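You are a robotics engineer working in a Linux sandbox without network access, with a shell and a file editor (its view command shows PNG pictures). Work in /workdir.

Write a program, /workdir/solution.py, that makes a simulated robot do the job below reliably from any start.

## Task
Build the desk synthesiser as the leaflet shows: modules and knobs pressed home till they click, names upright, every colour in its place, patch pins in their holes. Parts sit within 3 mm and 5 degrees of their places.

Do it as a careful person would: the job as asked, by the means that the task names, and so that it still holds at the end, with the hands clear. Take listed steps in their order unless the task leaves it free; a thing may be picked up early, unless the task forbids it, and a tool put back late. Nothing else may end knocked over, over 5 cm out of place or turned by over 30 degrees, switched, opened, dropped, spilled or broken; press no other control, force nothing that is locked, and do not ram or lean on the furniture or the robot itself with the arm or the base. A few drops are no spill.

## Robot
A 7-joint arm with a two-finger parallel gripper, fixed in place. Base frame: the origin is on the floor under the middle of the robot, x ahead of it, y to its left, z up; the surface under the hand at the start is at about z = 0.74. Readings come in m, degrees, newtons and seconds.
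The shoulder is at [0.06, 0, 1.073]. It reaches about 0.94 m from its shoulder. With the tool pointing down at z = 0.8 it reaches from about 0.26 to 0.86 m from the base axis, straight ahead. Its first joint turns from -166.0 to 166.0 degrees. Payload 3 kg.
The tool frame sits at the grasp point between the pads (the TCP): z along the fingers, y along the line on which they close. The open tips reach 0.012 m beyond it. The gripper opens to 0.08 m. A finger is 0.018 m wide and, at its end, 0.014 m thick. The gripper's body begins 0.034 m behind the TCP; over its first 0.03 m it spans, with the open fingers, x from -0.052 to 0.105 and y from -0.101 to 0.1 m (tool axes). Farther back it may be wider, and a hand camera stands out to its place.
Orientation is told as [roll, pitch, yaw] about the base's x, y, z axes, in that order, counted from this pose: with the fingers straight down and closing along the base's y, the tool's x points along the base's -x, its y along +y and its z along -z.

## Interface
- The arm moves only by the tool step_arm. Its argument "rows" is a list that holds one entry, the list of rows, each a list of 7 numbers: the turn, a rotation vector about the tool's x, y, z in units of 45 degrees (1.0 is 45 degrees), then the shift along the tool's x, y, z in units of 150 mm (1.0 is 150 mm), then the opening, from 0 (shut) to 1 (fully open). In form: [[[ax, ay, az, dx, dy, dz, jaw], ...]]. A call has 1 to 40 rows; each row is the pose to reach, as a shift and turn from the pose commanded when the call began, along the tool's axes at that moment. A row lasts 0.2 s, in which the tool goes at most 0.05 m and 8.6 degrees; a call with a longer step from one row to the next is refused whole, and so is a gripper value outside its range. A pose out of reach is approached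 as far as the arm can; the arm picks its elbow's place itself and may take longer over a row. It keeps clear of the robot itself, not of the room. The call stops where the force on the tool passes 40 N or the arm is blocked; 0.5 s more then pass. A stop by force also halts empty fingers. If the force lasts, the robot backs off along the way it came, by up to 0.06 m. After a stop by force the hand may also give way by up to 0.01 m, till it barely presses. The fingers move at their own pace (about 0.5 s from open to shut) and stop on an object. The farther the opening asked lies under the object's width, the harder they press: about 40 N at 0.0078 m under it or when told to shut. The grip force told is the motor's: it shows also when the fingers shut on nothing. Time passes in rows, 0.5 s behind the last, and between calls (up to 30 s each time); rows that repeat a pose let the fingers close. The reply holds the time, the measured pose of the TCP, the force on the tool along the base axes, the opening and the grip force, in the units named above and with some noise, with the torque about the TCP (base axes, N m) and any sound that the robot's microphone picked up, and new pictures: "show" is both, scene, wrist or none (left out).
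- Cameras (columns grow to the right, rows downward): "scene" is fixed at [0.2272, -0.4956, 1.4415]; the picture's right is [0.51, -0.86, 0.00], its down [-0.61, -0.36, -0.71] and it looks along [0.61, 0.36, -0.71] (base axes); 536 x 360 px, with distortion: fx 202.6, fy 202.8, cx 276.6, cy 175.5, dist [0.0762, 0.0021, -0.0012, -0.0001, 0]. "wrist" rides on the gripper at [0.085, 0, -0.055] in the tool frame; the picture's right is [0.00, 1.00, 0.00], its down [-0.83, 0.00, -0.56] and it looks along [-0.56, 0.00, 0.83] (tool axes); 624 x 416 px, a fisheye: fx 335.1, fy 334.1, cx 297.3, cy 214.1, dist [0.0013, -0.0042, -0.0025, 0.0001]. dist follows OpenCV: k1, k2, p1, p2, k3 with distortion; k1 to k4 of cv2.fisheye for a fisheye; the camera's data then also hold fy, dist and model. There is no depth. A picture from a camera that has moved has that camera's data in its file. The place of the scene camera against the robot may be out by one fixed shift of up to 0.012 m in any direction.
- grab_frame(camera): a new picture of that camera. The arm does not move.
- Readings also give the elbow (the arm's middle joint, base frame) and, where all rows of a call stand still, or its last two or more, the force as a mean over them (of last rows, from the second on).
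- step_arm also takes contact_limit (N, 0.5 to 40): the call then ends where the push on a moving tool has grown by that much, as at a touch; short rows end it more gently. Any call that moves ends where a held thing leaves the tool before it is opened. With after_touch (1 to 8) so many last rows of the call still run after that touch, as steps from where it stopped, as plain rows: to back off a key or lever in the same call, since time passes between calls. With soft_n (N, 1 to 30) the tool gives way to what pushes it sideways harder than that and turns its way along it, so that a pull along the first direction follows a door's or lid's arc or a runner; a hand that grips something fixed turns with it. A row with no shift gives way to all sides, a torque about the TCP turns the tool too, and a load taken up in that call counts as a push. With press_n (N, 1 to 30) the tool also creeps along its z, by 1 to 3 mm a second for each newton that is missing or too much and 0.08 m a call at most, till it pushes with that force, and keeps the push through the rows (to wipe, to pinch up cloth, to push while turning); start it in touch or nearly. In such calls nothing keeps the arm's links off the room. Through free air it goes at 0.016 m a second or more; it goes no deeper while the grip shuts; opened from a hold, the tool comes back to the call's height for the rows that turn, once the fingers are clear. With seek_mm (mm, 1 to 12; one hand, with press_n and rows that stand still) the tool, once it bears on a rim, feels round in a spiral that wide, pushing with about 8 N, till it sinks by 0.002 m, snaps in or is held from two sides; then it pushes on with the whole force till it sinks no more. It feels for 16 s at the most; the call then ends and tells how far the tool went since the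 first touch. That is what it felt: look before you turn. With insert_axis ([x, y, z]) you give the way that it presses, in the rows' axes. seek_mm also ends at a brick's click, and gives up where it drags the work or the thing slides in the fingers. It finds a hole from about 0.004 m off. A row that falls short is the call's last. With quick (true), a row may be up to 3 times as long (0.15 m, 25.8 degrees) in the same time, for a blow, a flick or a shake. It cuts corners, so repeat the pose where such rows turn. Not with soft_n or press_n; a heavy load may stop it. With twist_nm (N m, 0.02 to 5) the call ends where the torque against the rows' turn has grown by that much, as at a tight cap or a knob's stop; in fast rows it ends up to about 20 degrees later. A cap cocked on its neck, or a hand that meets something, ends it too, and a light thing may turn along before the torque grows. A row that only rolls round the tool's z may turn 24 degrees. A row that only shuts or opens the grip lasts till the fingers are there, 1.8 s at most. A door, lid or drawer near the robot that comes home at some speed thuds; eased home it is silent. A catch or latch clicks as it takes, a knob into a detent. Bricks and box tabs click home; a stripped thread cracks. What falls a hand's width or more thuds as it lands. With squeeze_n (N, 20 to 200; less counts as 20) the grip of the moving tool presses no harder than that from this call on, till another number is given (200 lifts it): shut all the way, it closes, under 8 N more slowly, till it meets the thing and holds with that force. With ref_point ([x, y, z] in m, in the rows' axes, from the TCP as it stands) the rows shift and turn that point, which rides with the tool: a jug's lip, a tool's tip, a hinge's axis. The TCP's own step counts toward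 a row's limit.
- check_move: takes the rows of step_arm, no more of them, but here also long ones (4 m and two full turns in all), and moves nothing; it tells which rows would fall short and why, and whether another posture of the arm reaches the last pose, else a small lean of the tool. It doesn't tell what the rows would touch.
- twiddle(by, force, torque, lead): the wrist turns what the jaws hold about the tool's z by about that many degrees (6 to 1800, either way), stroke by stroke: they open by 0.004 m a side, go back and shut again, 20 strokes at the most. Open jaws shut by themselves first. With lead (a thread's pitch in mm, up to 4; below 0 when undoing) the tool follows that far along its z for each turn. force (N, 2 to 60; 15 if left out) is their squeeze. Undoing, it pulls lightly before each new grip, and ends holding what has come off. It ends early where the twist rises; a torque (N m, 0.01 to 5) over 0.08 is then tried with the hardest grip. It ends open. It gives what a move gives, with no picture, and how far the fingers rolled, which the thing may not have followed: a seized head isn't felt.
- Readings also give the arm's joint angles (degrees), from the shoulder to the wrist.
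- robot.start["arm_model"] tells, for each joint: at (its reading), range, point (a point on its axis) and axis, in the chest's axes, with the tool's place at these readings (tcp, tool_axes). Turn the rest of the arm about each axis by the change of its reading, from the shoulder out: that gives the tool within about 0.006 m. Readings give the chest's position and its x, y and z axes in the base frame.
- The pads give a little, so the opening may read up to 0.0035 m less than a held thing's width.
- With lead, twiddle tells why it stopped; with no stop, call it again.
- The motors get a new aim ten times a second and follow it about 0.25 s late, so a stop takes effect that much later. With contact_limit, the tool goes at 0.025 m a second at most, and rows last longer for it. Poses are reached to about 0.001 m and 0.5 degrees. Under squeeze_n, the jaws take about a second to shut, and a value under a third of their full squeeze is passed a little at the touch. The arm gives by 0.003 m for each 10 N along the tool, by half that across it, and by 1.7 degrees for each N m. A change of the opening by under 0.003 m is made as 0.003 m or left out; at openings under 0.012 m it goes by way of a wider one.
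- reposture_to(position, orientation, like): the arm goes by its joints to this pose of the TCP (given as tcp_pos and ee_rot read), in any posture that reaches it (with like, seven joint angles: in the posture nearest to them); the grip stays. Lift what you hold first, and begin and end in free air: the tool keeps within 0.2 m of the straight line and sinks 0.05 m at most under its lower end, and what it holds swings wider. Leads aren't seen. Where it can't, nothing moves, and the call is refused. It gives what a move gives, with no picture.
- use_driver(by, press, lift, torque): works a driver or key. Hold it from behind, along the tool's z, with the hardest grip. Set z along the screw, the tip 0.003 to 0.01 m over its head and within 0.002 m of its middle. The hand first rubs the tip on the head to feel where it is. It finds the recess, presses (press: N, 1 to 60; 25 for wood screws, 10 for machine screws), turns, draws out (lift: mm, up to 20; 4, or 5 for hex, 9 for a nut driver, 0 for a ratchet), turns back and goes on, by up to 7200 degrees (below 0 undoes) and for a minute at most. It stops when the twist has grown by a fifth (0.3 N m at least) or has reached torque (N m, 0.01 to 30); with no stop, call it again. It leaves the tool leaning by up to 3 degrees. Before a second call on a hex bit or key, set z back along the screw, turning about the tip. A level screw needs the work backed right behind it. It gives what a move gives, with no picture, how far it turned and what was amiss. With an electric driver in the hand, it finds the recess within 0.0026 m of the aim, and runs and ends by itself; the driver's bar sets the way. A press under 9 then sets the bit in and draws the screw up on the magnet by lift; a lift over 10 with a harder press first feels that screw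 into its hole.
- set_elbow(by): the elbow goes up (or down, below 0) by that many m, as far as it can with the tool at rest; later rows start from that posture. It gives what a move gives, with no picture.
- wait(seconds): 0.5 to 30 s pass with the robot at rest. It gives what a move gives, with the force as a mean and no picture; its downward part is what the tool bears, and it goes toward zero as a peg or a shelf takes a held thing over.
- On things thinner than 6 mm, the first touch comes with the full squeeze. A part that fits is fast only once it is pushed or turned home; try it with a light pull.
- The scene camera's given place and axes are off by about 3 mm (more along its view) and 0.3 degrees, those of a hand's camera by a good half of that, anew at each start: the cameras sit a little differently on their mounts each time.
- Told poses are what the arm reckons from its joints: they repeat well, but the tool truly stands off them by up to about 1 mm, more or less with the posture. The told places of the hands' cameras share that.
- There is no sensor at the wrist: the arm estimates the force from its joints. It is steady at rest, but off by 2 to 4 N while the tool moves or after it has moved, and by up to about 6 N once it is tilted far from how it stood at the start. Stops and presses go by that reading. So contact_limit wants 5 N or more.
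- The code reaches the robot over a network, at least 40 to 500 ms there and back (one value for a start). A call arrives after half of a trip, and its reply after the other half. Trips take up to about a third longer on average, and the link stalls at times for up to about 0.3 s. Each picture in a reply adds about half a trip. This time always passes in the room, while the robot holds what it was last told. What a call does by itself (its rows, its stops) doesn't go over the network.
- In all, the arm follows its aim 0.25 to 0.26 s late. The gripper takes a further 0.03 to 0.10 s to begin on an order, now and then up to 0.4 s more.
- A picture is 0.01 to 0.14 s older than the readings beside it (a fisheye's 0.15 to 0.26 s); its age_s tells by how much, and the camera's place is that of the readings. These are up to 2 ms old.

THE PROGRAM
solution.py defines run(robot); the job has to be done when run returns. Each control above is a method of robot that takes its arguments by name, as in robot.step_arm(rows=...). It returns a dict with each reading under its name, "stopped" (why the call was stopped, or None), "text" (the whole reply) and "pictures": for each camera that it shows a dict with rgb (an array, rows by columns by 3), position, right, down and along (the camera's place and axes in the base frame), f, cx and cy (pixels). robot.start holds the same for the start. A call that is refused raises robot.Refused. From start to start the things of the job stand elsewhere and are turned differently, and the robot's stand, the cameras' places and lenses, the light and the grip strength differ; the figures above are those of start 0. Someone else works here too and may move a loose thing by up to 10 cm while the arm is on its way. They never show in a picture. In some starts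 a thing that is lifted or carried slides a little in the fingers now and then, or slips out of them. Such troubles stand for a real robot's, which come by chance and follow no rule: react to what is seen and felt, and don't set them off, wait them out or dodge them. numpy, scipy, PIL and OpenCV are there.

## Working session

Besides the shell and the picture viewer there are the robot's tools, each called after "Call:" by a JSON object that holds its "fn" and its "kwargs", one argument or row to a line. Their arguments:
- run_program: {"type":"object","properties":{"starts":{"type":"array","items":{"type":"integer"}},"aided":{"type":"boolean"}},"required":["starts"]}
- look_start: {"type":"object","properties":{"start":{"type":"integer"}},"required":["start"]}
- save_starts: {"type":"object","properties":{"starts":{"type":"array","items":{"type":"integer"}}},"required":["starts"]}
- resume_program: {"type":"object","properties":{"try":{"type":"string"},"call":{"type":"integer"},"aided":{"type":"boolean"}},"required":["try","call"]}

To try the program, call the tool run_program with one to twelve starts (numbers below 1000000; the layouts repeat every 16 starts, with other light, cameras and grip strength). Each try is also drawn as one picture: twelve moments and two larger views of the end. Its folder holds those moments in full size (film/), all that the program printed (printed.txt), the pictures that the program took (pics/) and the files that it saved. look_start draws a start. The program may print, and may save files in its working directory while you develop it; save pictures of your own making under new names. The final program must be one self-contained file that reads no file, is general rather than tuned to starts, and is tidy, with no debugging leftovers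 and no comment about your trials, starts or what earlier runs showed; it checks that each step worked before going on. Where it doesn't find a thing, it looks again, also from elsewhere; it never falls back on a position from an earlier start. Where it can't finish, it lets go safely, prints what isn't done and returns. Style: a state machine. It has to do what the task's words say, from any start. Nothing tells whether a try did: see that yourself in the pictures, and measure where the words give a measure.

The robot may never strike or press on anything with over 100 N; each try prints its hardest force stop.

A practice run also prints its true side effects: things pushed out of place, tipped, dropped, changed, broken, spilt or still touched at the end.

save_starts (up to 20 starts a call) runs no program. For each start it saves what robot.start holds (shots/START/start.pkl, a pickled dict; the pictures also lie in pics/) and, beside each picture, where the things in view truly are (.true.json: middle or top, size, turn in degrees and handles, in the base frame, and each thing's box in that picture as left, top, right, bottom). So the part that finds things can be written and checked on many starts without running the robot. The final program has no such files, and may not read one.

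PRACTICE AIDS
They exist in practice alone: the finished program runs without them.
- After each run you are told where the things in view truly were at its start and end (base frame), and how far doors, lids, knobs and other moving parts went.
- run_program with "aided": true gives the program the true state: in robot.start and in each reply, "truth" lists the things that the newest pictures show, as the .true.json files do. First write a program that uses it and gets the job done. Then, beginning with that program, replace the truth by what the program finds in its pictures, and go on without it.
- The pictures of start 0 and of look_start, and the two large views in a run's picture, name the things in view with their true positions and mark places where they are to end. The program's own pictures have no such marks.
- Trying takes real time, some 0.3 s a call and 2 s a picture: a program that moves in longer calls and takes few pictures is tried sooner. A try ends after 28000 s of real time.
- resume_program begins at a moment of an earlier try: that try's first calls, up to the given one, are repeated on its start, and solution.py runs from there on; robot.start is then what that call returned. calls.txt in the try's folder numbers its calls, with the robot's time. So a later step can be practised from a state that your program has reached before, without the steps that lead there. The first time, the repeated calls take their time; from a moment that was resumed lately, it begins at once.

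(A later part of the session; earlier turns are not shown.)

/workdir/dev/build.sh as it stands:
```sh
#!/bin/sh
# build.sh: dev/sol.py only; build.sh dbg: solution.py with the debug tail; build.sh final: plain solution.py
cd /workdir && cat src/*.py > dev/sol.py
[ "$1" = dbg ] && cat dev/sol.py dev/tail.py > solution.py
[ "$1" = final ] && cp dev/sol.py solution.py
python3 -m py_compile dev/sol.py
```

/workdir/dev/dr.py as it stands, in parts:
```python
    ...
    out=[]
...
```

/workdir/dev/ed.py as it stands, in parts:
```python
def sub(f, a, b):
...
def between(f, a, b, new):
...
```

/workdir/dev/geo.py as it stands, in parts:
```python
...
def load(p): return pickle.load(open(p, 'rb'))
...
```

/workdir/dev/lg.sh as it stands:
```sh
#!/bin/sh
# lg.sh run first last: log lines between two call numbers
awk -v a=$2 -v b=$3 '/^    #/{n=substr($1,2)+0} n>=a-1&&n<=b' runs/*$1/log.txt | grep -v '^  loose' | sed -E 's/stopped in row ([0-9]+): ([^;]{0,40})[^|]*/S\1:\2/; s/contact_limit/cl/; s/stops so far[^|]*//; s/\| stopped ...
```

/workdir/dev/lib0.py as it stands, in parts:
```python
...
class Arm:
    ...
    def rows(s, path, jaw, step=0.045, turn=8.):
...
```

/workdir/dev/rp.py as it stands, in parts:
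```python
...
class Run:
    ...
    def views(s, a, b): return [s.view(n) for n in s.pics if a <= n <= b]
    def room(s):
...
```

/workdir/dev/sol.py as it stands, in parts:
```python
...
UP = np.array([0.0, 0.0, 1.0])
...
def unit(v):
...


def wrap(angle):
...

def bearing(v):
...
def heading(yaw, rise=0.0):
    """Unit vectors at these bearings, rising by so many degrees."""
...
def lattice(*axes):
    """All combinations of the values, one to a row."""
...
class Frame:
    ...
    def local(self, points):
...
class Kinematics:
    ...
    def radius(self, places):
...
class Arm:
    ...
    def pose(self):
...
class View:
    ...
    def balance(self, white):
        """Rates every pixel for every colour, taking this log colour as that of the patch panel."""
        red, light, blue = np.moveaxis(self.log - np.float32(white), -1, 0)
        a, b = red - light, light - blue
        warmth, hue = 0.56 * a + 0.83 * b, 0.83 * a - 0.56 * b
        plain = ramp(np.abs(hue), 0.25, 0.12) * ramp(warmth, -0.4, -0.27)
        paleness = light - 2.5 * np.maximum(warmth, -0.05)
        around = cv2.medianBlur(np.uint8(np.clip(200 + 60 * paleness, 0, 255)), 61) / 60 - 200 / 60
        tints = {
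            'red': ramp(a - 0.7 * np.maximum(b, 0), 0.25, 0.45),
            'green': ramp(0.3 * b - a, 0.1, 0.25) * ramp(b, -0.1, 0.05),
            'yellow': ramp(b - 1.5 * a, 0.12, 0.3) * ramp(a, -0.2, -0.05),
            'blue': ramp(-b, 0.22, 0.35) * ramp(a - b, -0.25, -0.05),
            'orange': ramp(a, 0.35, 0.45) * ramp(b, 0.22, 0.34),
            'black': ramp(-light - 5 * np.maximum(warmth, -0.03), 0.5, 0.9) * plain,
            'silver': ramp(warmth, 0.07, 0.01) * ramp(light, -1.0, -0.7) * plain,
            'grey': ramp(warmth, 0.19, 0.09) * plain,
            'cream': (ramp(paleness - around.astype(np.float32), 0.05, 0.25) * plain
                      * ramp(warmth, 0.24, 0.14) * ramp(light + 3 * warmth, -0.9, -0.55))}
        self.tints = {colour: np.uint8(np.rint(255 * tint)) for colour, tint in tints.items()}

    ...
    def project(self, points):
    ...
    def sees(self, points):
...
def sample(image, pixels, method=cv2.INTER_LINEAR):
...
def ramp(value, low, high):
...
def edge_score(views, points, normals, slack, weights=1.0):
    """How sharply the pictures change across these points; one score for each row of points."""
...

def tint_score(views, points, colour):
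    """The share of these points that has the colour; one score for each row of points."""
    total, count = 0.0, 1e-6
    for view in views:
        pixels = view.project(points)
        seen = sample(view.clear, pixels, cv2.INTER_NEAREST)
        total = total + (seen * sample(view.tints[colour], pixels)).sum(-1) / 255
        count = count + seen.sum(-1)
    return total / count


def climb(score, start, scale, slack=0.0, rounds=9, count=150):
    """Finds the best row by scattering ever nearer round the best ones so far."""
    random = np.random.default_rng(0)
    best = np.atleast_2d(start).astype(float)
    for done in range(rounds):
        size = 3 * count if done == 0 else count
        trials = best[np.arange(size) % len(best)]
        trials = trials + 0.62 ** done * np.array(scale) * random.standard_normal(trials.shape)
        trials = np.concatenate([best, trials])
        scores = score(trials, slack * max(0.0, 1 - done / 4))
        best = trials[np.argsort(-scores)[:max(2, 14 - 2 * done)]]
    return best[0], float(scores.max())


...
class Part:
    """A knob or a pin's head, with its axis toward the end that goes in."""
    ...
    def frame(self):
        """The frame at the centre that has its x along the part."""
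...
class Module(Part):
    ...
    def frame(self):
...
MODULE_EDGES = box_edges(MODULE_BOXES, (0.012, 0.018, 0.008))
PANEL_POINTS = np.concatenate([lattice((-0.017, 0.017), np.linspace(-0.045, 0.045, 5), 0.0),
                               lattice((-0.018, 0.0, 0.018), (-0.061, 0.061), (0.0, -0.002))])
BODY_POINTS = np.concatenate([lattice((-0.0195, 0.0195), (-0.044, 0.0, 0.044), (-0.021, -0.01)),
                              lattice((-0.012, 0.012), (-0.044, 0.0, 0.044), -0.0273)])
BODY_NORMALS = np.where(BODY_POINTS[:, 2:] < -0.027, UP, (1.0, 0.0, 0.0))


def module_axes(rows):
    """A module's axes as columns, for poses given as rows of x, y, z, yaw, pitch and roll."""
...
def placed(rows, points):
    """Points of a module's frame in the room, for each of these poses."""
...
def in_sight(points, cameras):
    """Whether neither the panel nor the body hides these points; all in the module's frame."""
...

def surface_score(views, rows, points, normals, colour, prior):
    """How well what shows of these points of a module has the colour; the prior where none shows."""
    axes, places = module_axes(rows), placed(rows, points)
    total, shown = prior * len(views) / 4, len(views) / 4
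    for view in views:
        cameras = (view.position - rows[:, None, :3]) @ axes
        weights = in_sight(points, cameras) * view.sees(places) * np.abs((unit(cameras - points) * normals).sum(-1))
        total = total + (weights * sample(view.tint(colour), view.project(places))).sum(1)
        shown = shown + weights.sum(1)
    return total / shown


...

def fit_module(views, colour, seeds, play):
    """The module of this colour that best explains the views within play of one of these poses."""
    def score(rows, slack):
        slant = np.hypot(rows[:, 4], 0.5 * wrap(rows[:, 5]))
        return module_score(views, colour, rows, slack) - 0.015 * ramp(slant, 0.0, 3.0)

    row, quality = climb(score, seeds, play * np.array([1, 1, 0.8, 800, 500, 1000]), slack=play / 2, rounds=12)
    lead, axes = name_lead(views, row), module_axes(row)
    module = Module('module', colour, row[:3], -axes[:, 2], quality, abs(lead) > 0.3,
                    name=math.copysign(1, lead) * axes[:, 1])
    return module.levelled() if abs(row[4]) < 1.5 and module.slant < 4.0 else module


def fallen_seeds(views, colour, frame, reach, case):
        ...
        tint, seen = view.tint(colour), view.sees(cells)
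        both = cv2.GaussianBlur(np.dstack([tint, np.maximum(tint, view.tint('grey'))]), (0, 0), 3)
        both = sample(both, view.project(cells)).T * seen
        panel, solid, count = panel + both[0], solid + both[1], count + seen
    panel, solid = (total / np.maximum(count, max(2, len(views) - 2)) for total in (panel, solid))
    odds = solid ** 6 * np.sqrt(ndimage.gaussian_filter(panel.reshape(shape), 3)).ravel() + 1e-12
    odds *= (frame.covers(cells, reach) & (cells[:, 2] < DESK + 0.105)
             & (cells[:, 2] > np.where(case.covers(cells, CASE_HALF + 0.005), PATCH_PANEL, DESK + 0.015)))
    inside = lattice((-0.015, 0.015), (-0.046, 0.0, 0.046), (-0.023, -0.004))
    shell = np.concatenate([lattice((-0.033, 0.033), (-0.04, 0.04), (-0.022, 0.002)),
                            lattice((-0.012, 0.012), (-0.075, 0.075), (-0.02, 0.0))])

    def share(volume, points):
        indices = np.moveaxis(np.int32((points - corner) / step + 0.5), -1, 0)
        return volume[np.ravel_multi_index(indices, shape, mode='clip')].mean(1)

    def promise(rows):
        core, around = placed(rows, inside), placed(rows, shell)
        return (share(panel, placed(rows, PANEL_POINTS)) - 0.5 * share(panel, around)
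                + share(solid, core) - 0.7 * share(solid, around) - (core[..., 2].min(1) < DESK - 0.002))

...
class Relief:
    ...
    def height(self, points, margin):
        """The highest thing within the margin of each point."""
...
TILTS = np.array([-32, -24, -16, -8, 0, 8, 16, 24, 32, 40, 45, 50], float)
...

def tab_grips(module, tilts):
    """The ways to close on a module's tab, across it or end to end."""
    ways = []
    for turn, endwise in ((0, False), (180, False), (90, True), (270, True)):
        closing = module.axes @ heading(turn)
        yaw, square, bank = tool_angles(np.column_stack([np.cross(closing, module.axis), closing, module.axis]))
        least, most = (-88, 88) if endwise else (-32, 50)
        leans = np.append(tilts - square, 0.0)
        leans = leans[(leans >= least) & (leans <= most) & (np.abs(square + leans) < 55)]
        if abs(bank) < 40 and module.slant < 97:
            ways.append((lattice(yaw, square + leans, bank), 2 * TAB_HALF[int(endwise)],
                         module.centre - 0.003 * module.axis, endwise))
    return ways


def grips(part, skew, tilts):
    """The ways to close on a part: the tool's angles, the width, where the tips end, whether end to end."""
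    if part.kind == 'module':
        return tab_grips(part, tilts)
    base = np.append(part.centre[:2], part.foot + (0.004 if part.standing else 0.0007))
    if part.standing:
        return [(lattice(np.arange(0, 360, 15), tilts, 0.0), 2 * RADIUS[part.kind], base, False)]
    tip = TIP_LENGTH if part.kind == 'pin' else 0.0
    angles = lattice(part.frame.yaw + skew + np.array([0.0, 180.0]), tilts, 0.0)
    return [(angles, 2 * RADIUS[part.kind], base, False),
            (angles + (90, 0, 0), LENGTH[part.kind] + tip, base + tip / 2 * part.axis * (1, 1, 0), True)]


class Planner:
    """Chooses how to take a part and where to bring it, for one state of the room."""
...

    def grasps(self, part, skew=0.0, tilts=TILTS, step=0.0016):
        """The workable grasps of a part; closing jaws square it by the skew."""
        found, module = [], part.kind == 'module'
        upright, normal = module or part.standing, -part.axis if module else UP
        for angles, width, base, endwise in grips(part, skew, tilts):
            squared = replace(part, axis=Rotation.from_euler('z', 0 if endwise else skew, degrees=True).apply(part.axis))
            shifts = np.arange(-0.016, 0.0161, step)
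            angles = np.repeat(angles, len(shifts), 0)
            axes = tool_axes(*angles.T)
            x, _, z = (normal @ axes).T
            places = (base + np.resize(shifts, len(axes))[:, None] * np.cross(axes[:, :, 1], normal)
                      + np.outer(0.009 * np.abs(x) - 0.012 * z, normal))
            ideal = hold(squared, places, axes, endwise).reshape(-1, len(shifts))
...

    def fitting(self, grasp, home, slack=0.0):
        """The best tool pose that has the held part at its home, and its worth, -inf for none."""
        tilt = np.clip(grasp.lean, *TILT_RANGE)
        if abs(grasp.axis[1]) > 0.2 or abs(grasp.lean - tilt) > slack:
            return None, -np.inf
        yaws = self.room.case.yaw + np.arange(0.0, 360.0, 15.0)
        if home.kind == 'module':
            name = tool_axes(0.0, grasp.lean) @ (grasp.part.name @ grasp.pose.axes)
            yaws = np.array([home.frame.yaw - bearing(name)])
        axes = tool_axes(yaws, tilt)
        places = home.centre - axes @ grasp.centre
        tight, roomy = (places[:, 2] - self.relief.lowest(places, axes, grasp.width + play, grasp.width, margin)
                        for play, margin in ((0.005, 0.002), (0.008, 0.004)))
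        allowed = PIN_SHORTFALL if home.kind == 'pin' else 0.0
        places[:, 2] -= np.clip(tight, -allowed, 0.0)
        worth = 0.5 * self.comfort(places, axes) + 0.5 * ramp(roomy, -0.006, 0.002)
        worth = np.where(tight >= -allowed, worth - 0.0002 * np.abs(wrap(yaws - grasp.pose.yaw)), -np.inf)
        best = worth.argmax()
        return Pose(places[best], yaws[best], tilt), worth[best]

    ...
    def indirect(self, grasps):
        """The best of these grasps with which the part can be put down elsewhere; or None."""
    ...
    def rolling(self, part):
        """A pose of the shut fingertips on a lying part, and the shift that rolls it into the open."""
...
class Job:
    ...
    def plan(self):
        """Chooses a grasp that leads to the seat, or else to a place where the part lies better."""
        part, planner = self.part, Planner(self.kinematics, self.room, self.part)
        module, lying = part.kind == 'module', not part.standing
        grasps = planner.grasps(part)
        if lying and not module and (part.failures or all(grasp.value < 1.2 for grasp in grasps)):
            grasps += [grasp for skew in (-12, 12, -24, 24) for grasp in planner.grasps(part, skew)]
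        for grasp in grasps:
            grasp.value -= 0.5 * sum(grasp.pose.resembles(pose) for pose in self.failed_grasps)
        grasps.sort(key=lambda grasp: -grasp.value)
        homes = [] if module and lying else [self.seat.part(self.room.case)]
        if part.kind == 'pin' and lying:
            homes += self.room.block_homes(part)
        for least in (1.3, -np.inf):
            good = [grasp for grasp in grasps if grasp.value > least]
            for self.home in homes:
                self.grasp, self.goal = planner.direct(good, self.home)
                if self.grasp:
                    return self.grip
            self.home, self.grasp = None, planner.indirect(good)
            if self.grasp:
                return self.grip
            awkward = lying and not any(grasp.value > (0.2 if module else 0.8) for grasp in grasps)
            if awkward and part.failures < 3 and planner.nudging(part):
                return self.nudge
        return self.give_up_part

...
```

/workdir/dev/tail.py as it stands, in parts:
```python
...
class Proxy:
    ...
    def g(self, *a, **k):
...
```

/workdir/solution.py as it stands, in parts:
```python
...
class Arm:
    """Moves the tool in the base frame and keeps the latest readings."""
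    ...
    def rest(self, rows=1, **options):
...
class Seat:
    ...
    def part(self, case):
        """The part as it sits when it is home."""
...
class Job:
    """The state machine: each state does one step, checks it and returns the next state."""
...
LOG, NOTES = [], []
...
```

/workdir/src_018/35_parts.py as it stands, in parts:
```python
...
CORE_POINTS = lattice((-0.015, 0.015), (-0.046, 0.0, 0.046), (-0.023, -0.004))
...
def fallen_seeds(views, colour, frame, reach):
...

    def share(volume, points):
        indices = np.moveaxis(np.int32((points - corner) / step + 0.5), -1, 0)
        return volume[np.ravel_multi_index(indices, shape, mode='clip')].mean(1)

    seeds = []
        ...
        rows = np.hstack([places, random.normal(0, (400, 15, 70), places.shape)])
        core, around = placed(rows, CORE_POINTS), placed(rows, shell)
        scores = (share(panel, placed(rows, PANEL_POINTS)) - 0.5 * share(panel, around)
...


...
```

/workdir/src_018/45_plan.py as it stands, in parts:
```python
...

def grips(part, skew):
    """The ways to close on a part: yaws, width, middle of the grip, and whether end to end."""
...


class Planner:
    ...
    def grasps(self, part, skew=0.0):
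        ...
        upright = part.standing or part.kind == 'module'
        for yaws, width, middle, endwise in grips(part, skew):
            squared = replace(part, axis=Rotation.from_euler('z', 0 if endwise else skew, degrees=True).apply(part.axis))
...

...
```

View /workdir/v/a.png

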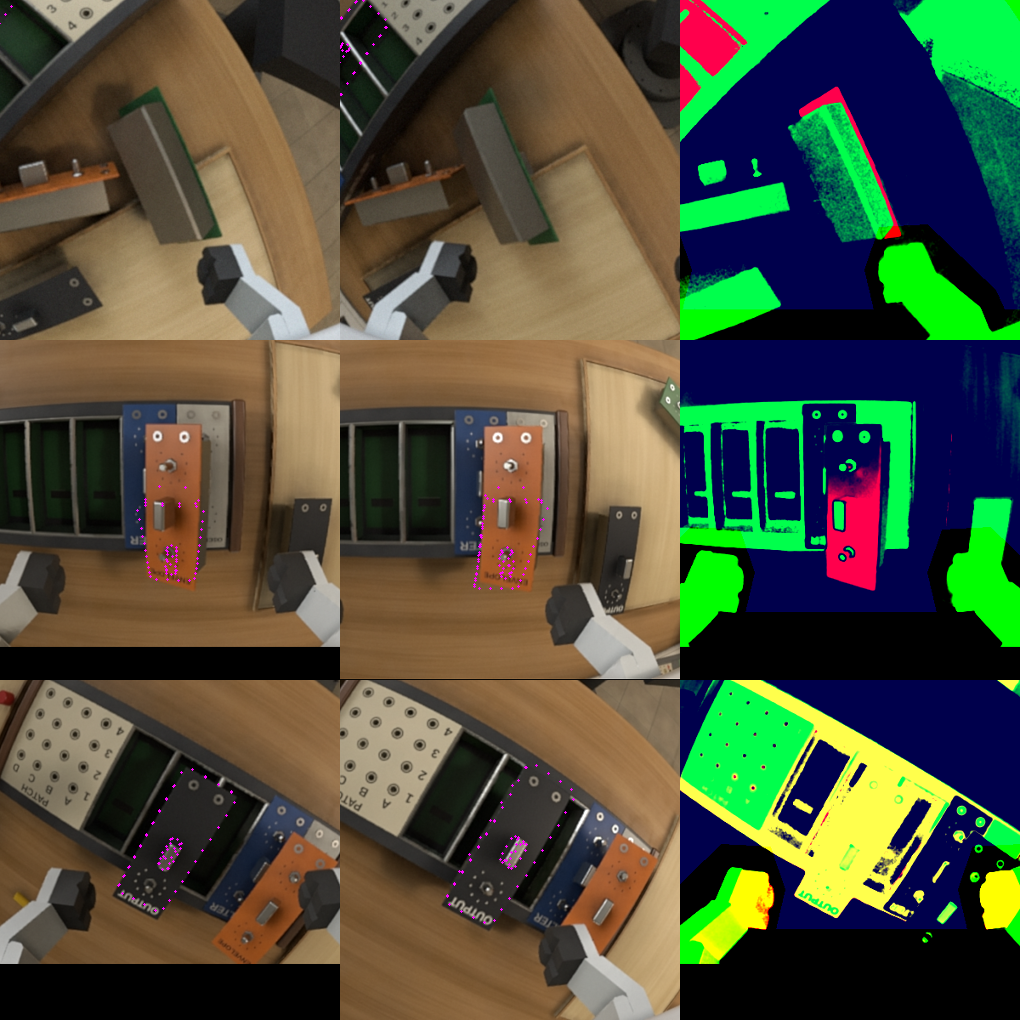

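```bash
cd /workdir/dev && cat > e1.py <<'EOF'
from ed import *
between('35_parts', 'def surface_score', 'def fit_module', '''def surface_score(views, rows, points, normals, colour):
    """How well what shows of these points of a module has the colour."""
    axes, places = module_axes(rows), placed(rows, points)
    total, shown = 0.0, len(views) / 3
    for view in views:
        cameras = (view.position - rows[:, None, :3]) @ axes
        weights = in_sight(points, cameras) * view.sees(places) * np.abs((unit(cameras - points) * normals).sum(-1))
        total = total + (weights * sample(view.tint(colour), view.project(places))).sum(1)
        shown = shown + weights.sum(1)
    return total / shown


def module_score(views, colour, rows, slack):
    """Rates these poses of a module by its edges, its panel's colour and its grey body."""
    points, first, second, boxes = MODULE_EDGES
    axes, edges = module_axes(rows), placed(rows, points)
    scores = []
    for view in views:
        cameras = (view.position - rows[:, None, :3]) @ axes
        rays = unit(cameras - points)
        faces = sum((rays * normal).sum(-1) > 0 for normal in (first, second)) * in_sight(points, cameras)
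        normals = unit(np.cross(rays, np.cross(first, second)))
        normals *= np.sign((normals * (first + second)).sum(-1, keepdims=True))
        outward, turned = (0.002 + slack) * normals, axes.transpose(0, 2, 1)
        rim = (faces == 1) & (boxes < 2) & in_sight(points + outward - 0.1 * rays, cameras)
        spilt = (rim * sample(view.tint(colour), view.project(edges + outward @ turned))).sum(1) / (rim.sum(1) + 1)
        sharp = edge_score([view], edges, normals @ turned, slack, np.array([0.0, 1.0, 0.3])[faces])
        scores.append(0.55 * sharp - 0.15 * spilt + 0.2 * tint_score([view], placed(rows, CORE_POINTS), colour, 'grey'))
    score = np.mean(scores, 0) + 0.25 * surface_score(views, rows, PANEL_POINTS, UP, colour)
    if colour not in ('silver', 'black'):
        score -= 0.18 * surface_score(views, rows, BODY_POINTS, BODY_NORMALS, colour)
    return score - 0.03 * ramp(-axes[:, 2, 2], 0.0, 0.4)


''')
sub('35_parts', "BODY_NORMALS = np.where(BODY_POINTS[:, 2:] < -0.027, UP, (1.0, 0.0, 0.0))\n", "BODY_NORMALS = np.where(BODY_POINTS[:, 2:] < -0.027, UP, (1.0, 0.0, 0.0))\nCORE_POINTS = lattice((-0.015, 0.015), (-0.046, 0.0, 0.046), (-0.023, -0.004))\n")
sub('35_parts', "    inside = lattice((-0.015, 0.015), (-0.046, 0.0, 0.046), (-0.023, -0.004))\n", "")
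sub('35_parts', "placed(rows, inside)", "placed(rows, CORE_POINTS)")
sub('30_view', "ramp(warmth, 0.19, 0.09)", "ramp(warmth, 0.17, 0.07)")
between('30_view', 'def tint_score', 'def climb', '''def tint_score(views, points, *colours):
    """The share of these points that has one of the colours; one score for each row of points."""
    total, count = 0.0, 1e-6
    for view in views:
        pixels = view.project(points)
        seen = sample(view.clear, pixels, cv2.INTER_NEAREST)
        tint = np.max([sample(view.tints[colour], pixels) for colour in colours], 0)
        total = total + (seen * tint).sum(-1) / 255
        count = count + seen.sum(-1)
    return total / count


''')
EOF
cat ed.py; python3 e1.py && sh build.sh; export OMP_NUM_THREADS=1; python3 t_m10.py | cut -d'|' -f1 | paste - - ; python3 t_m9.py
```

```text
def sub(f, a, b):
    f='/workdir/src/'+f; s=open(f).read(); assert s.count(a)==1,(f,a,s.count(a)); open(f,'w').write(s.replace(a,b))
def between(f, a, b, new):
    f='/workdir/src/'+f; s=open(f).read(); assert s.count(a)==1,(f,a,s.count(a)); i=s.index(a); j=s.index(b,i+1) if b else len(s); open(f,'w').write(s[:i]+new+s[j:])
48ora   0 lv[] q0.66 e1.9/1 	48gre   1 lv[0.72] q0.72 e0.8/2 
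48bla   1 lv[0.71] q0.71 e0.8/2 	49blu   5 lv[0.7] q0.70 e1.1/5 
49gre   0 lv[0.7] q0.70 e1.6/4 	49bla   0 lv[0.66] q0.66 e1.9/1 
50ora  84 lv[] q0.67 e1.1/0 	50gre 134 lv[] NONE 
50bla  12 lv[] q0.61 e6.0/13 	51blu  62 lv[] q0.69 e1.8/1 
51ora  14 lv[] q0.74 e1.0/2 	52ora  32 lv[] q0.50 e34.8/24 
52bla   0 lv[] q0.59 e166.0/145 	53sil  38 lv[] q0.60 e1.6/1 
53ora  84 lv[] q0.64 e1.3/0 	53gre  20 lv[0.72] q0.72 e3.1/5 
53bla   0 lv[] q0.64 e0.6/1 	55ora  11 lv[] q0.72 e0.5/1 
56sil  77 lv[] q0.55 e2.2/1 	56blu  32 lv[] q0.70 e3.6/3 
56ora  40 lv[0.55] q0.73 e1.4/2 	56gre  13 lv[] q0.63 e1.0/2 
57blu   0 lv[] q0.74 e1.0/3 	57bla   0 lv[] q0.62 e1.4/1 
48 t14 sil q0.61 d2 s0; sil!! q0.51 d164 s20; blu q0.67 d2 s8; ora q0.57 d2 s0; gre q0.61 d2 s0; bla q0.60 d4 s0; bla!! q0.56 d406 s12
49 t12 sil q0.62 d4 s0; blu q0.68 d5 s0; blu q0.52 d12 s0; ora q0.56 d4 s7; gre q0.52 d2 s6; bla q0.53 d9 s15
50 t13 sil q0.62 d3 s0; blu q0.67 d3 s0; blu q0.52 d20 s0 YAWTrue; ora q0.58 d2 s0; gre q0.61 d1 s0; bla q0.62 d2 s0
51 t13 sil q0.65 d1 s8; blu q0.70 d2 s0; ora q0.64 d1 s9; gre q0.68 d1 s0; gre!! q0.54 d24 s9; bla q0.62 d2 s0; bla!! q0.54 d444 s9
52 t13 sil q0.61 d3 s0; blu q0.68 d2 s0; ora q0.62 d4 s8; gre q0.61 d1 s0; bla q0.56 d3 s0
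53 t15 sil q0.73 d3 s0; blu q0.74 d2 s0; ora q0.68 d3 s0; gre q0.73 d2 s0; gre!! q0.52 d37 s0; bla q0.65 d2 s0
55 t14 sil q0.71 d4 s0; blu q0.73 d3 s0; ora q0.67 d2 s13; gre q0.70 d5 s0; bla q0.66 d5 s0; bla!! q0.50 d161 s8
56 t14 sil q0.59 d3 s0; blu q0.71 d3 s0; ora q0.59 d2 s7; gre q0.68 d4 s6; bla q0.56 d3 s0
57 t13 sil q0.67 d5 s7; blu q0.75 d3 s4; ora q0.68 d5 s8; gre q0.69 d6 s0; bla q0.65 d6 s0Traceback (most recent call last):
  File "/workdir/dev/e1.py", line 2, in <module>
    between('35_parts', 'def surface_score', 'def fit_module', '''def surface_score(views, rows, points, normals, colour):
    ~~~~~~~^^^^^^^^^^^^^^^^^^^^^^^^^^^^^^^^^^^^^^^^^^^^^^^^^^^^^^^^^^^^^^^^^^^^^^^^^^^^^^^^^^^^^^^^^^^^^^^^^^^^^^^^^^^^^^^
        """How well what shows of these points of a module has the colour."""
        ^^^^^^^^^^^^^^^^^^^^^^^^^^^^^^^^^^^^^^^^^^^^^^^^^^^^^^^^^^^^^^^^^^^^^
    ...<31 lines>...
    
    
    ''')
    ^^^^
  File "/workdir/dev/ed.py", line 4, in between
    f='/workdir/src/'+f; s=open(f).read(); assert s.count(a)==1,(f,a,s.count(a)); i=s.index(a); j=s.index(b,i+1) if b else len(s); open(f,'w').write(s[:i]+new+s[j:])
                           ~~~~^^^
FileNotFoundError: [Errno 2] No such file or directory: '/workdir/src/35_parts'
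```

```bash
cd /workdir/dev && sed -i "s#f='/workdir/src/'+f;#f='/workdir/src/'+f+('' if f.endswith('.py') else '.py');#" ed.py && python3 e1.py && sh build.sh; export OMP_NUM_THREADS=1; python3 t_m10.py | cut -d'|' -f1 | paste - - ; python3 t_m9.py
```

```text
48ora   0 lv[] q0.74 e0.6/1 	48gre   1 lv[0.74] q0.74 e0.8/2 
48bla   1 lv[0.72] q0.72 e0.6/2 	49blu   5 lv[0.71] q0.71 e1.1/5 
49gre   0 lv[0.74] q0.74 e1.3/1 	49bla   0 lv[0.69] q0.69 e0.3/1 
50ora  84 lv[] q0.65 e0.5/1 	50gre 134 lv[] q0.55 e165.9/121 
50bla  12 lv[] q0.65 e1.5/0 	51blu  62 lv[] q0.68 e1.4/1 
51ora  14 lv[] q0.71 e0.5/1 	52ora  32 lv[] q0.52 e51.6/37 
52bla   0 lv[] q0.63 e0.9/1 	53sil  38 lv[] q0.66 e0.9/1 
53ora  84 lv[] q0.61 e0.5/1 	53gre  20 lv[0.75] q0.75 e1.9/5 
53bla   0 lv[] q0.68 e0.4/1 	55ora  11 lv[] q0.74 e0.7/3 
56sil  77 lv[] q0.50 e185.5/97 	56blu  32 lv[] q0.72 e1.5/4 
56ora  40 lv[0.56] q0.72 e0.7/1 	56gre  13 lv[] q0.67 e1.7/1 
57blu   0 lv[] q0.76 e0.7/3 	57bla   0 lv[] q0.66 e0.5/1 
48 t14 sil q0.63 d1 s0; sil!! q0.53 d163 s18; blu q0.71 d2 s0; ora q0.67 d3 s0; gre q0.67 d4 s0; bla q0.63 d3 s0; bla!! q0.54 d352 s10; bla!! q0.59 d406 s11
49 t13 sil q0.64 d4 s0; sil!! q0.53 d288 s0; blu q0.68 d5 s4; blu q0.54 d13 s0 YAWFalse; ora q0.63 d3 s9; gre q0.63 d2 s0; bla q0.61 d4 s0
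50 t14 sil q0.66 d3 s0; sil!! q0.53 d292 s0; sil!! q0.51 d210 s22; blu q0.68 d2 s0; ora q0.69 d2 s0; gre q0.69 d2 s0; bla q0.63 d2 s0
51 t14 sil q0.69 d2 s0; sil!! q0.53 d342 s10; blu q0.70 d3 s0; ora q0.68 d3 s0; gre q0.71 d2 s0; gre q0.55 d15 s9 YAWFalse; bla q0.63 d2 s0; bla!! q0.58 d445 s10
52 t14 sil q0.66 d3 s0; blu q0.68 d2 s0; ora q0.70 d2 s0; gre q0.71 d3 s0; gre q0.45 d14 s0 YAWTrue; bla q0.63 d3 s0
53 t16 sil q0.73 d2 s0; blu q0.74 d2 s0; ora q0.70 d1 s0; gre q0.74 d2 s0; gre!! q0.51 d38 s0; bla q0.67 d2 s0
55 t15 sil q0.72 d3 s0; sil!! q0.56 d287 s0; blu q0.75 d4 s0; ora q0.69 d4 s13; gre q0.71 d4 s0; bla q0.67 d7 s0
56 t14 sil q0.66 d2 s0; blu q0.71 d3 s0; ora q0.69 d2 s6; gre q0.69 d4 s6; bla q0.62 d2 s2
57 t13 sil q0.71 d7 s0; blu q0.78 d3 s0; ora q0.71 d7 s0; gre q0.71 d4 s0; bla q0.67 d8 s0
```

```bash
cd /workdir/dev && cat > mis_tail.py <<'EOF'


# ---- dev harness: lets go of carried parts now and then, to practise the recovery ----
_carry, _run = Job.carry_to, Arm.run
MIS = dict(rng=None, done=set(), armed=False, n=0)
def _c(self, pose):
    if MIS['rng'] is None: MIS['rng'] = np.random.default_rng(int(abs(self.arm.robot.start['pictures']['wrist']['rgb'].sum())))
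    p = {'module': 0.4, 'knob': 0.2, 'pin': 0.25}[self.part.kind]
    MIS['armed'] = self.seat.name not in MIS['done'] and MIS['n'] < 5 and MIS['rng'].random() < p
    MIS['done'].add(self.seat.name); MIS['what'] = self.part.colour[:3] + self.part.kind[:3]
    try: _carry(self, pose)
    finally: MIS['armed'] = False
def _r(self, poses, show='none', **o):
    if MIS['armed'] and self.held_width and len(poses) > 3:
        MIS['armed'] = False; MIS['n'] += 1
        k = int(MIS['rng'].integers(1, min(len(poses) - 1, 38))); poses = poses[:k + 2]; place, axes = self.place, self.axes
        rr = [[*map(float, np.append(Rotation.from_matrix(axes.T @ p.axes).as_rotvec() / (np.pi / 4), (p.place - place) @ axes / 0.15)), 0.0 if i < k else 0.35] for i, p in enumerate(poses)]
        self.reply = self.robot.step_arm(rows=[rr], show='none'); NOTES.append('DROP' + MIS['what'])
        self.rest(4)
        return True
    return _run(self, poses, show, **o)
Job.carry_to, Arm.run = _c, _r
EOF
sh build.sh dbg && cat mis_tail.py >> ../solution.py && python3 -m py_compile ../solution.py; OMP_NUM_THREADS=1 python3 t_chart.py 2>&1 | tail -5; cat t_chart.py
```

```text
                                   ~~~~~~~~~^^^^^^^^^^^^^^^^^^^^^^^^^^^^^^^^^^^^^^^^^^^^^^^^^^^^^^
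    return _nx.concatenate(arrs, 0, dtype=dtype, casting=casting)
           ~~~~~~~~~~~~~~~^^^^^^^^^^^^^^^^^^^^^^^^^^^^^^^^^^^^^^^
ValueError: need at least one array to concatenate
from t_sw import *
ims=[]
for st in sys.argv[1:]:
    R=Run(st); room=R.room(); V=survey(R); e=R.eyes(); e.room=room; room.chart(V); e.find_modules(V[:14],[m[1] for m in MODULES]); room.loose=[]
    pickle.dump((room.desk,room.furniture),open(R.d+'chart.pkl','wb'))
    ims.append(roommap(room,st[-2:])); rel=Relief(room)
    ns=[i for i,c in enumerate(R.calls) if not isinstance(c[2],str)]
    P=np.array([R.calls[i][2]['tcp_pos'] for i in ns]); A=np.array([Rotation.from_euler('xyz',R.calls[i][2]['ee_rot'],degrees=True).as_matrix()@tool_axes(0.,0.) for i in ns])
    print(st,'doubt calls',(rel.doubt(P,A)>0).sum(),'inside',(rel.floor(P,A,BODY,.005)>P[:,2]+.003).sum(),end='; ')
while len(ims)%3: ims.append(0*ims[0])
cv2.imwrite('/workdir/v/a.png',np.vstack([np.hstack(ims[i:i+3]) for i in range(0,len(ims),3)])[...,::-1])
```

```bash
cd /workdir/dev && OMP_NUM_THREADS=1 python3 t_chart.py 018_start64 018_start68 018_start71 018_start73 018_start74 018_start76 018_start77 018_start78 018_start79 2>&1 | tail -5
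```

```text
018_start64 doubt calls 16 inside 0; 018_start68 doubt calls 4 inside 0; 018_start71 doubt calls 0 inside 4; 018_start73 doubt calls 0 inside 0; 018_start74 doubt calls 0 inside 0; 018_start76 doubt calls 4 inside 4; 018_start77 doubt calls 11 inside 0; 018_start78 doubt calls 0 inside 0; 018_start79 doubt calls 4 inside 5; 
```

View /workdir/v/a.png

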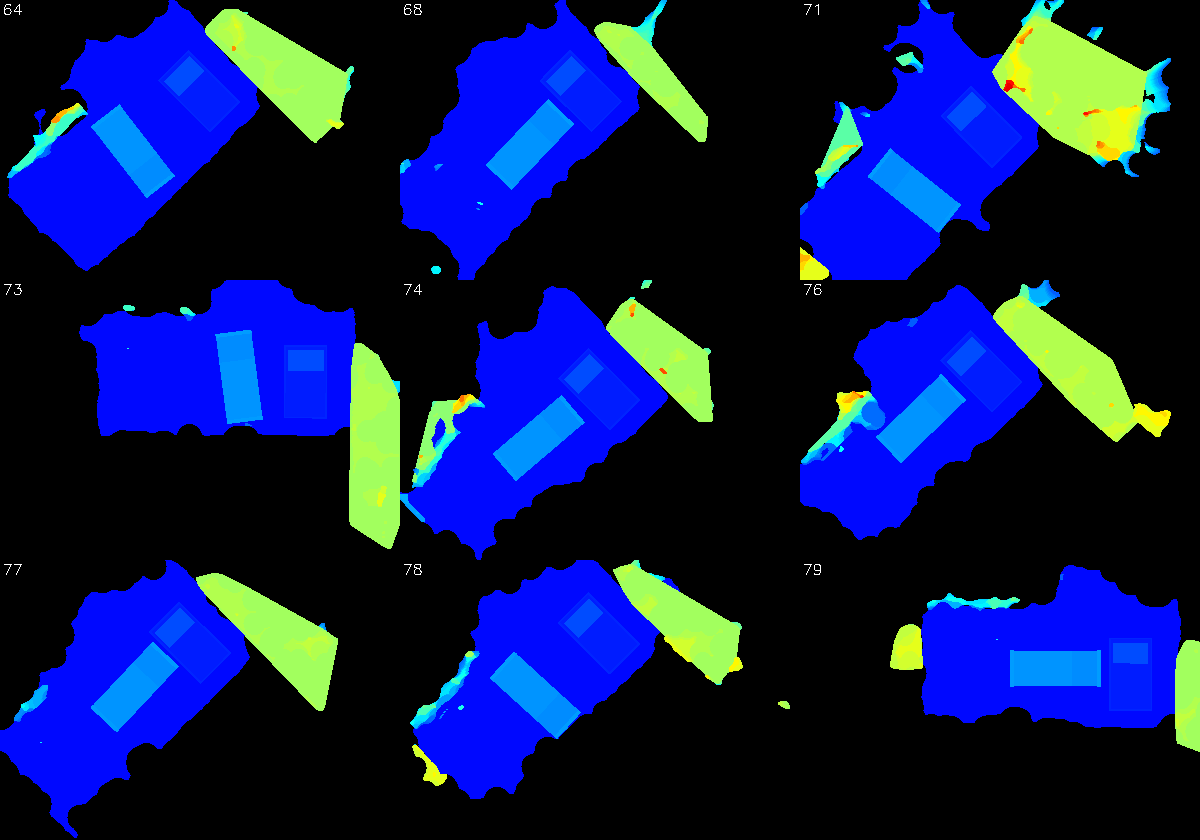

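```bash
cd /workdir/dev && cat t_p64.py t_p64b.py; grep -n "loose .* pin" ../runs/018_start64/log.txt | head -8;  grep -n "loose .* pin" ../runs/018_start73/log.txt | head -8; grep -n "part .* pin" ../runs/018_start64/log.txt | tail -22
```

```text
from rp import *
R=Run('018_start64'); room=R.room(); K=R.K
part=Part('pin','red',np.array([0.8703,0.0160,0.746]),heading(bearing(np.array([.55,.84]))),way_known=True); room.loose=[part]
P=Planner(K,room,part); rel=P.relief
for a in range(0,360,30):
    d=np.arange(0,.2,.004); h=rel.height(part.centre+d[:,None]*heading(a),0.001); k=np.argmax(h>.76); print(a,round(d[k],3),h[k:k+8:3].round(3),end=' | ')
print()
for yaws,width,middle,endwise in grips(part,0):
  for yaw in yaws:
    s=''
    for tilt in TILTS:
        ax=tool_axes(np.array([yaw]),np.array([tilt])); pl=(middle-lowest_edges(ax)*0)[None][0].copy(); pl=np.array([middle]); pl[:,:2]-=(0.006*ax[:,:2,2]); pl[:,2]=part.foot+.0007-0.012*ax[:,2,2]+0.009*np.abs(ax[:,2,0])
        j,sp=K.posture(pl,np.array([yaw]),np.array([tilt])); hr=rel.headroom(K.links(j)); 
        s+=f' {tilt:.0f}:{sp[0]:.0f}/{1000*hr[0]:.0f}/{1000*(rel.floor(pl,ax,BODY,.005)[0]-pl[0,2]):.0f}/{1000*(rel.floor(pl,ax,FLANGE,.008)[0]-pl[0,2]):.0f}'
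    print(endwise,round(float(yaw)%360),s)
for sk in (0,-12,12,-24,24,-36,36): G=P.grasps(part,sk); print(sk,len(G),max([g.value for g in G],default=None))
print(P.rolling(part))
V=R.views(267,270); cv2.imwrite('/workdir/v/a.png',np.vstack([np.hstack([v.rgb for v in V[:2]]),np.hstack([v.rgb for v in V[2:4]])])[...,::-1])
from rp import *
R=Run('018_start64'); room=R.room(); K=R.K
part=Part('pin','red',np.array([0.8703,0.0160,0.746]),heading(bearing(np.array([.55,.84]))),way_known=True); room.loose=[part]
P=Planner(K,room,part); rel=P.relief
for sk in (0,-12,-24):
  for tilt in (40,45,50,55,60):
    yaw=np.array([bearing(part.axis)+90+sk]); ax=tool_axes(yaw,np.array([tilt])); middle=part.centre+TIP_LENGTH/2*part.axis
    s=''
    for sh in (0.0,0.002,0.004):
        pl=middle+sh*heading(yaw); pl[:,2]=part.foot+.0007-0.012*ax[:,2,2]+0.009*np.abs(ax[:,2,0])
        pads,shanks=finger_points(.038,.033); j,sp=K.posture(pl,yaw,np.array([tilt]))
        s+=f" | h{hold(part,pl,ax,True)[0]:.2f} sp{sp[0]:.0f} hr{1000*rel.headroom(K.links(j))[0]:.0f} "+' '.join(f'{1000*(rel.floor(pl,ax,pts,m)[0]-pl[0,2]):.0f}' for pts,m in ((pads,.001),(shanks,.002),(BODY,.005),(FLANGE,.008)))
    print(sk,tilt,s)
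46:  loose green pin [0.8619 0.1621 0.746 ] ax[-0.63  0.77  0.  ] q0.74 f0
47:  loose green pin [0.8622 0.2017 0.746 ] ax[-0.29  0.96  0.  ] q0.73 f0
48:  loose red pin [0.769  0.2779 0.7486] ax[-0.5   0.86  0.  ] q0.78 f0
49:  loose red pin [0.8639 0.0797 0.746 ] ax[0.57 0.82 0.  ] q0.71 f0
50:  loose yellow pin [0.7791 0.2075 0.752 ] ax[-0.82  0.57  0.  ] q0.69 f0
51:  loose yellow pin [0.8033 0.0434 0.7494] ax[-0.85  0.51  0.14] q0.62 f0
288:  loose green pin [0.8619 0.1621 0.746 ] ax[-0.63  0.77  0.  ] q0.74 f0
289:  loose green pin [0.8622 0.2017 0.746 ] ax[-0.29  0.96  0.  ] q0.73 f0
47:  loose green pin [ 0.7981 -0.3384  0.752 ] ax[0.09 1.   0.  ] q0.74 f0
48:  loose green pin [ 0.6536 -0.3116  0.752 ] ax[ 0.12 -0.99 -0.  ] q0.72 f0
49:  loose red pin [ 0.7241 -0.3848  0.771 ] ax[-0. -0. -1.] q0.78 f0
50:  loose red pin [ 0.8367 -0.373   0.746 ] ax[-0.15 -0.99 -0.  ] q0.76 f0
51:  loose yellow pin [ 0.8539 -0.2693  0.746 ] ax[ 1.   -0.05  0.  ] q0.71 f0
52:  loose yellow pin [ 0.6574 -0.4534  0.746 ] ax[ 1.   -0.02  0.  ] q0.62 f0
89:  loose green pin [ 0.7981 -0.3384  0.752 ] ax[0.09 1.   0.  ] q0.74 f0
90:  loose green pin [ 0.6536 -0.3116  0.752 ] ax[ 0.12 -0.99 -0.  ] q0.72 f0
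576:  part yellow pin [0.7793 0.2078 0.752 ] ax[-0.79  0.62  0.  ] q0.70 f0
588:  part yellow pin [0.7727 0.2101 0.752 ] ax[-0.75  0.67  0.  ] q0.71 f1
590:give_up_part [yellow pin in B3 try 3]
592:  part yellow pin [0.8027 0.0426 0.7488] ax[-0.89  0.45  0.  ] q0.63 f0
596:  part yellow pin [0.803  0.0429 0.747 ] ax[-0.9   0.43  0.1 ] q0.66 f0
612:  part yellow pin [0.6082 0.0492 0.752 ] ax[-1.   -0.02 -0.  ] q0.72 f0
630:  part yellow pin [0.7727 0.2101 0.752 ] ax[-0.75  0.67  0.  ] q0.71 f2
635:  part yellow pin [0.7728 0.2088 0.752 ] ax[-0.79  0.62  0.  ] q0.69 f2
637:give_up_part [yellow pin in D4 try 1]
639:  part yellow pin [0.7728 0.2088 0.752 ] ax[-0.79  0.62  0.  ] q0.69 f3
645:  part yellow pin [0.7728 0.2098 0.752 ] ax[-0.74  0.67  0.  ] q0.68 f3
647:give_up_part [yellow pin in D4 try 2]
649:  part yellow pin [0.7728 0.2098 0.752 ] ax[-0.74  0.67  0.  ] q0.68 f4
653:  part yellow pin [0.773  0.2094 0.752 ] ax[-0.71  0.7   0.  ] q0.71 f4
669:  part yellow pin [0.6106 0.0392 0.752 ] ax[-0.97 -0.25 -0.  ] q0.70 f0
687:  part green pin [0.8626 0.1615 0.746 ] ax[-0.65  0.76  0.  ] q0.74 f0
692:  part green pin [0.862  0.1617 0.746 ] ax[-0.63  0.77  0.  ] q0.74 f0
708:  part green pin [0.6071 0.0526 0.752 ] ax[-0.98 -0.18 -0.  ] q0.71 f0
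726:  part green pin [0.8624 0.2019 0.746 ] ax[-0.29  0.96  0.  ] q0.74 f0
730:  part green pin [0.8628 0.2011 0.746 ] ax[-0.29  0.96  0.  ] q0.65 f0
746:  part green pin [0.6072 0.0499 0.752 ] ax[-0.99 -0.17 -0.  ] q0.71 f0
764:  part green pin [0.6072 0.0499 0.752 ] ax[-0.99 -0.17 -0.  ] q0.71 f0
```

```bash
cd /workdir/dev && sh lg.sh 018_start64 572 592 170; cat > t_p1.py <<'EOF'
from rp import *
for nm,col,c,ax in (('018_start64','yellow',(0.7793,0.2078,0.752),(-.79,.62,0)),('018_start64','yellow',(0.7727,0.2101,0.752),(-.75,.67,0)),('018_start73','green',(0.7962,-0.337,0.752),(.09,1,0)),('018_start73','green',(0.7981,-0.3384,0.752),(.09,1,0))):
    R=Run(nm); room=R.room(); part=Part('pin',col,np.array(c),unit(np.array(ax,float)),way_known=True); room.loose=[part]
    print(nm,room.tray.local(part.centre),wrap(part.frame.yaw-room.tray.yaw), R.K.radius(part.centre))
    P=Planner(R.K,room,part)
    for tl,st in ((TILTS,.0016),(np.arange(-34,56,3.),.0007)):
      for sk in (0,-6,6,-12,12,-24,24):
        t0=time.process_time(); G=sorted(P.grasps(part,sk,tl,st),key=lambda g:-g.value)
        if G: g=G[0]; print('  ',st,sk,len(G),f'w{g.width*1000:.0f} o{g.opening*1000:.0f} t{g.pose.tilt:.0f} l{g.lean:.0f} v{g.value:.2f} c{g.centre}',bool(P.indirect(G)),f'{time.process_time()-t0:.1f}')
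    print('   roll',P.rolling(part))
EOF
OMP_NUM_THREADS=1 python3 t_p1.py
```

```text
018_start64 [-0.0309  0.1333] -173.11497622966974 0.7487422119795305
   0.0016 -6 6 w33 o43 t0 l-90 v1.51 c[ 0.0057 -0.0065  0.0097] True 0.6
   0.0016 -12 2 w33 o43 t0 l-90 v0.85 c[ 0.005  -0.0064  0.0097] True 0.4
   0.0007 0 2 w33 o43 t-1 l-96 v1.05 c[ 0.0073 -0.0065  0.0096] True 1.3
   0.0007 -6 49 w33 o43 t-1 l-91 v1.51 c[ 0.0052 -0.0065  0.0096] True 1.8
   0.0007 -12 3 w33 o43 t-1 l-91 v0.82 c[ 0.0052 -0.0064  0.0096] True 1.4
   roll (Pose(place=array([0.7899, 0.2096, 0.7711]), yaw=np.float64(141.87481802870425), tilt=np.float64(8.0), bank=0.0), array([0.0049, 0.0063, 0.    ]))
018_start64 [-0.0372  0.1303] -176.76527165185408 0.7430513643080134
   roll None
018_start73 [0.002  0.1316] 175.1762776542601 0.8096662522298925
   0.0007 6 2 w33 o43 t-7 l83 v0.71 c[ 0.0061 -0.0065  0.0086] True 0.9
   roll None
018_start73 [0.0034 0.1335] 175.1762776542601 0.8119767053308857
   0.0016 0 4 w33 o43 t-8 l141 v0.95 c[ 0.0061 -0.0065  0.0092] True 0.6
   0.0016 6 4 w33 o43 t-16 l74 v0.88 c[ 0.0064 -0.0065  0.0081] True 0.5
   0.0007 0 22 w33 o43 t-13 l141 v1.13 c[ 0.0065 -0.0065  0.0088] True 1.3
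   0.0007 6 25 w33 o43 t-7 l83 v1.07 c[ 0.0061 -0.0065  0.0088] True 1.4
   roll Noneawk: fatal: cannot open file `runs/*018_start64/log.txt' for reading: No such file or directory
```

```bash
cd /workdir && sh dev/lg.sh 018_start64 572 592 170; cd dev; cat > t_p1.py <<'EOF'
from rp import *
for nm,col,c,ax in (('018_start64','yellow',(0.7793,0.2078,0.752),(-.79,.62,0)),('018_start64','yellow',(0.7727,0.2101,0.752),(-.75,.67,0)),('018_start73','green',(0.7962,-0.337,0.752),(.09,1,0)),('018_start73','green',(0.7981,-0.3384,0.752),(.09,1,0))):
    R=Run(nm); room=R.room(); part=Part('pin',col,np.array(c),unit(np.array(ax,float)),way_known=True); room.loose=[part]
    print(nm,room.tray.local(part.centre),wrap(part.frame.yaw-room.tray.yaw), R.K.radius(part.centre))
    P=Planner(R.K,room,part); sk=(room.tray.yaw-part.frame.yaw+45)%90-45
    for tl,st in ((TILTS,.0016),(TILTS,.0008),(np.arange(-34,56,3.),.0007)):
        t0=time.process_time(); G=sorted(P.grasps(part,sk,tl,st),key=lambda g:-g.value)
        if G: g=G[0]; print('  ',st,sk,len(G),f'w{g.width*1000:.0f} o{g.opening*1000:.0f} t{g.pose.tilt:.0f} l{g.lean:.0f} v{g.value:.2f} c{g.centre}',bool(P.indirect(G)),f'{time.process_time()-t0:.1f}')
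EOF
OMP_NUM_THREADS=1 python3 t_p1.py
```

```text
018_start64 [-0.0309  0.1333] -173.11497622966974 0.7487422119795305
   0.0016 -6.885023770330264 8 w33 o43 t0 l-90 v1.48 c[ 0.0056 -0.0065  0.0097] True 0.9
   0.0008 -6.885023770330264 18 w33 o43 t0 l-90 v1.49 c[ 0.0048 -0.0065  0.0097] True 0.8
   0.0007 -6.885023770330264 62 w33 o43 t-1 l-91 v1.52 c[ 0.0051 -0.0065  0.0096] True 2.0
018_start64 [-0.0372  0.1303] -176.76527165185408 0.7430513643080134
   0.0016 -3.2347283481459215 2 w33 o43 t0 l-90 v1.08 c[ 0.006  -0.0065  0.0097] True 0.5
   0.0008 -3.2347283481459215 6 w33 o43 t0 l-90 v1.08 c[ 0.006  -0.0065  0.0097] True 0.8
   0.0007 -3.2347283481459215 10 w33 o43 t-1 l-91 v1.07 c[ 0.0062 -0.0065  0.0095] True 1.7
018_start73 [0.002  0.1316] 175.1762776542601 0.8096662522298925
   0.0016 4.8237223457398954 2 w33 o43 t-8 l82 v0.74 c[ 0.0066 -0.0065  0.0083] True 0.4
   0.0008 4.8237223457398954 4 w33 o43 t-8 l82 v0.87 c[ 0.0058 -0.0065  0.0084] True 0.4
   0.0007 4.8237223457398954 6 w33 o43 t-10 l80 v0.89 c[ 0.0063 -0.0065  0.008 ] True 1.0
018_start73 [0.0034 0.1335] 175.1762776542601 0.8119767053308857
   0.0016 4.8237223457398954 4 w33 o43 t-16 l74 v1.26 c[ 0.0061 -0.0065  0.0076] True 0.6
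   0.0008 4.8237223457398954 12 w33 o43 t-8 l82 v1.31 c[ 0.0058 -0.0065  0.0087] True 0.8
   0.0007 4.8237223457398954 36 w33 o43 t-10 l80 v1.31 c[ 0.0057 -0.0065  0.0085] True 1.6
```

```bash
cd /workdir/dev; cat > e2.py <<'EOF'
from ed import *
sub('45_plan', 'def grasps(self, part, skew=0.0, tilts=TILTS, step=0.0016):', 'def grasps(self, part, skew=0.0, step=0.0016):')
sub('45_plan', 'in grips(part, skew, tilts):', 'in grips(part, skew):')
sub('45_plan', 'def grips(part, skew, tilts):', 'def grips(part, skew):')
sub('45_plan', 'return tab_grips(part, tilts)', 'return tab_grips(part)')
sub('45_plan', 'def tab_grips(module, tilts):', 'def tab_grips(module):')
sub('45_plan', 'np.append(tilts - square, 0.0)', 'np.append(TILTS - square, 0.0)')
sub('45_plan', 'np.arange(0, 360, 15), tilts, 0.0)', 'np.arange(0, 360, 15), TILTS, 0.0)')
sub('45_plan', 'np.array([0.0, 180.0]), tilts, 0.0)', 'np.array([0.0, 180.0]), TILTS, 0.0)')
sub('45_plan', '''    def fitting(self, grasp, home, slack=0.0):''', '''    def skewed_grasps(self, part):
        """Further grasps of a hemmed-in part, some of them square to the tray or the case."""
        squares = [(frame.yaw - part.frame.yaw + 45.0) % 90.0 - 45.0 for frame in (self.room.tray, self.room.case)]
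        return [grasp for skew in (-24.0, -12.0, 12.0, 24.0, *squares) if abs(skew) <= 24.0
                for grasp in self.grasps(part, skew, step=0.0008)]

    def fitting(self, grasp, home, slack=0.0):''')
sub('50_job', 'grasps += [grasp for skew in (-12, 12, -24, 24) for grasp in planner.grasps(part, skew)]', 'grasps += planner.skewed_grasps(part)')
EOF
python3 e2.py; sh build.sh; cat > t_p64.py <<'EOF'
from rp import *
R=Run('018_start64'); room=R.room(); K=R.K; room.desk,room.furniture=pickle.load(open(R.d+'chart.pkl','rb'))
part=Part('pin','red',np.array([0.8703,0.0160,0.746]),heading(bearing(np.array([.55,.84]))),way_known=True); room.loose=[part]
P=Planner(K,room,part); rel=P.relief
for a in range(0,360,30):
    d=np.arange(0,.2,.004); h=rel.height(part.centre+d[:,None]*heading(a),0.001); k=np.argmax(h>.76); print(a,round(d[k],3),h[k:k+8:3].round(3),end=' | ')
print(); print(len(P.grasps(part)),len(P.skewed_grasps(part)),P.rolling(part))
V=R.views(267,270); cv2.imwrite('/workdir/v/a.png',np.vstack([np.hstack([v.rgb for v in V[:2]]),np.hstack([v.rgb for v in V[2:4]])])[...,::-1])
EOF
OMP_NUM_THREADS=1 python3 t_p64.py
```

```text
0 0.02 [0.86 0.86 0.86] | 30 0.044 [0.86 0.86 0.86] | 60 0.0 [0.74 0.74 0.74] | 90 0.0 [0.74 0.74 0.74] | 120 0.104 [0.761 0.761 0.761] | 150 0.0 [0.74 0.74 0.74] | 180 0.0 [0.74 0.74 0.74] | 210 0.0 [0.74 0.74 0.74] | 240 0.044 [0.86 0.86 0.86] | 270 0.02 [0.86 0.86 0.86] | 300 0.012 [0.86 0.86 0.86] | 330 0.012 [0.86 0.86 0.86] | 
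0 0 None
```

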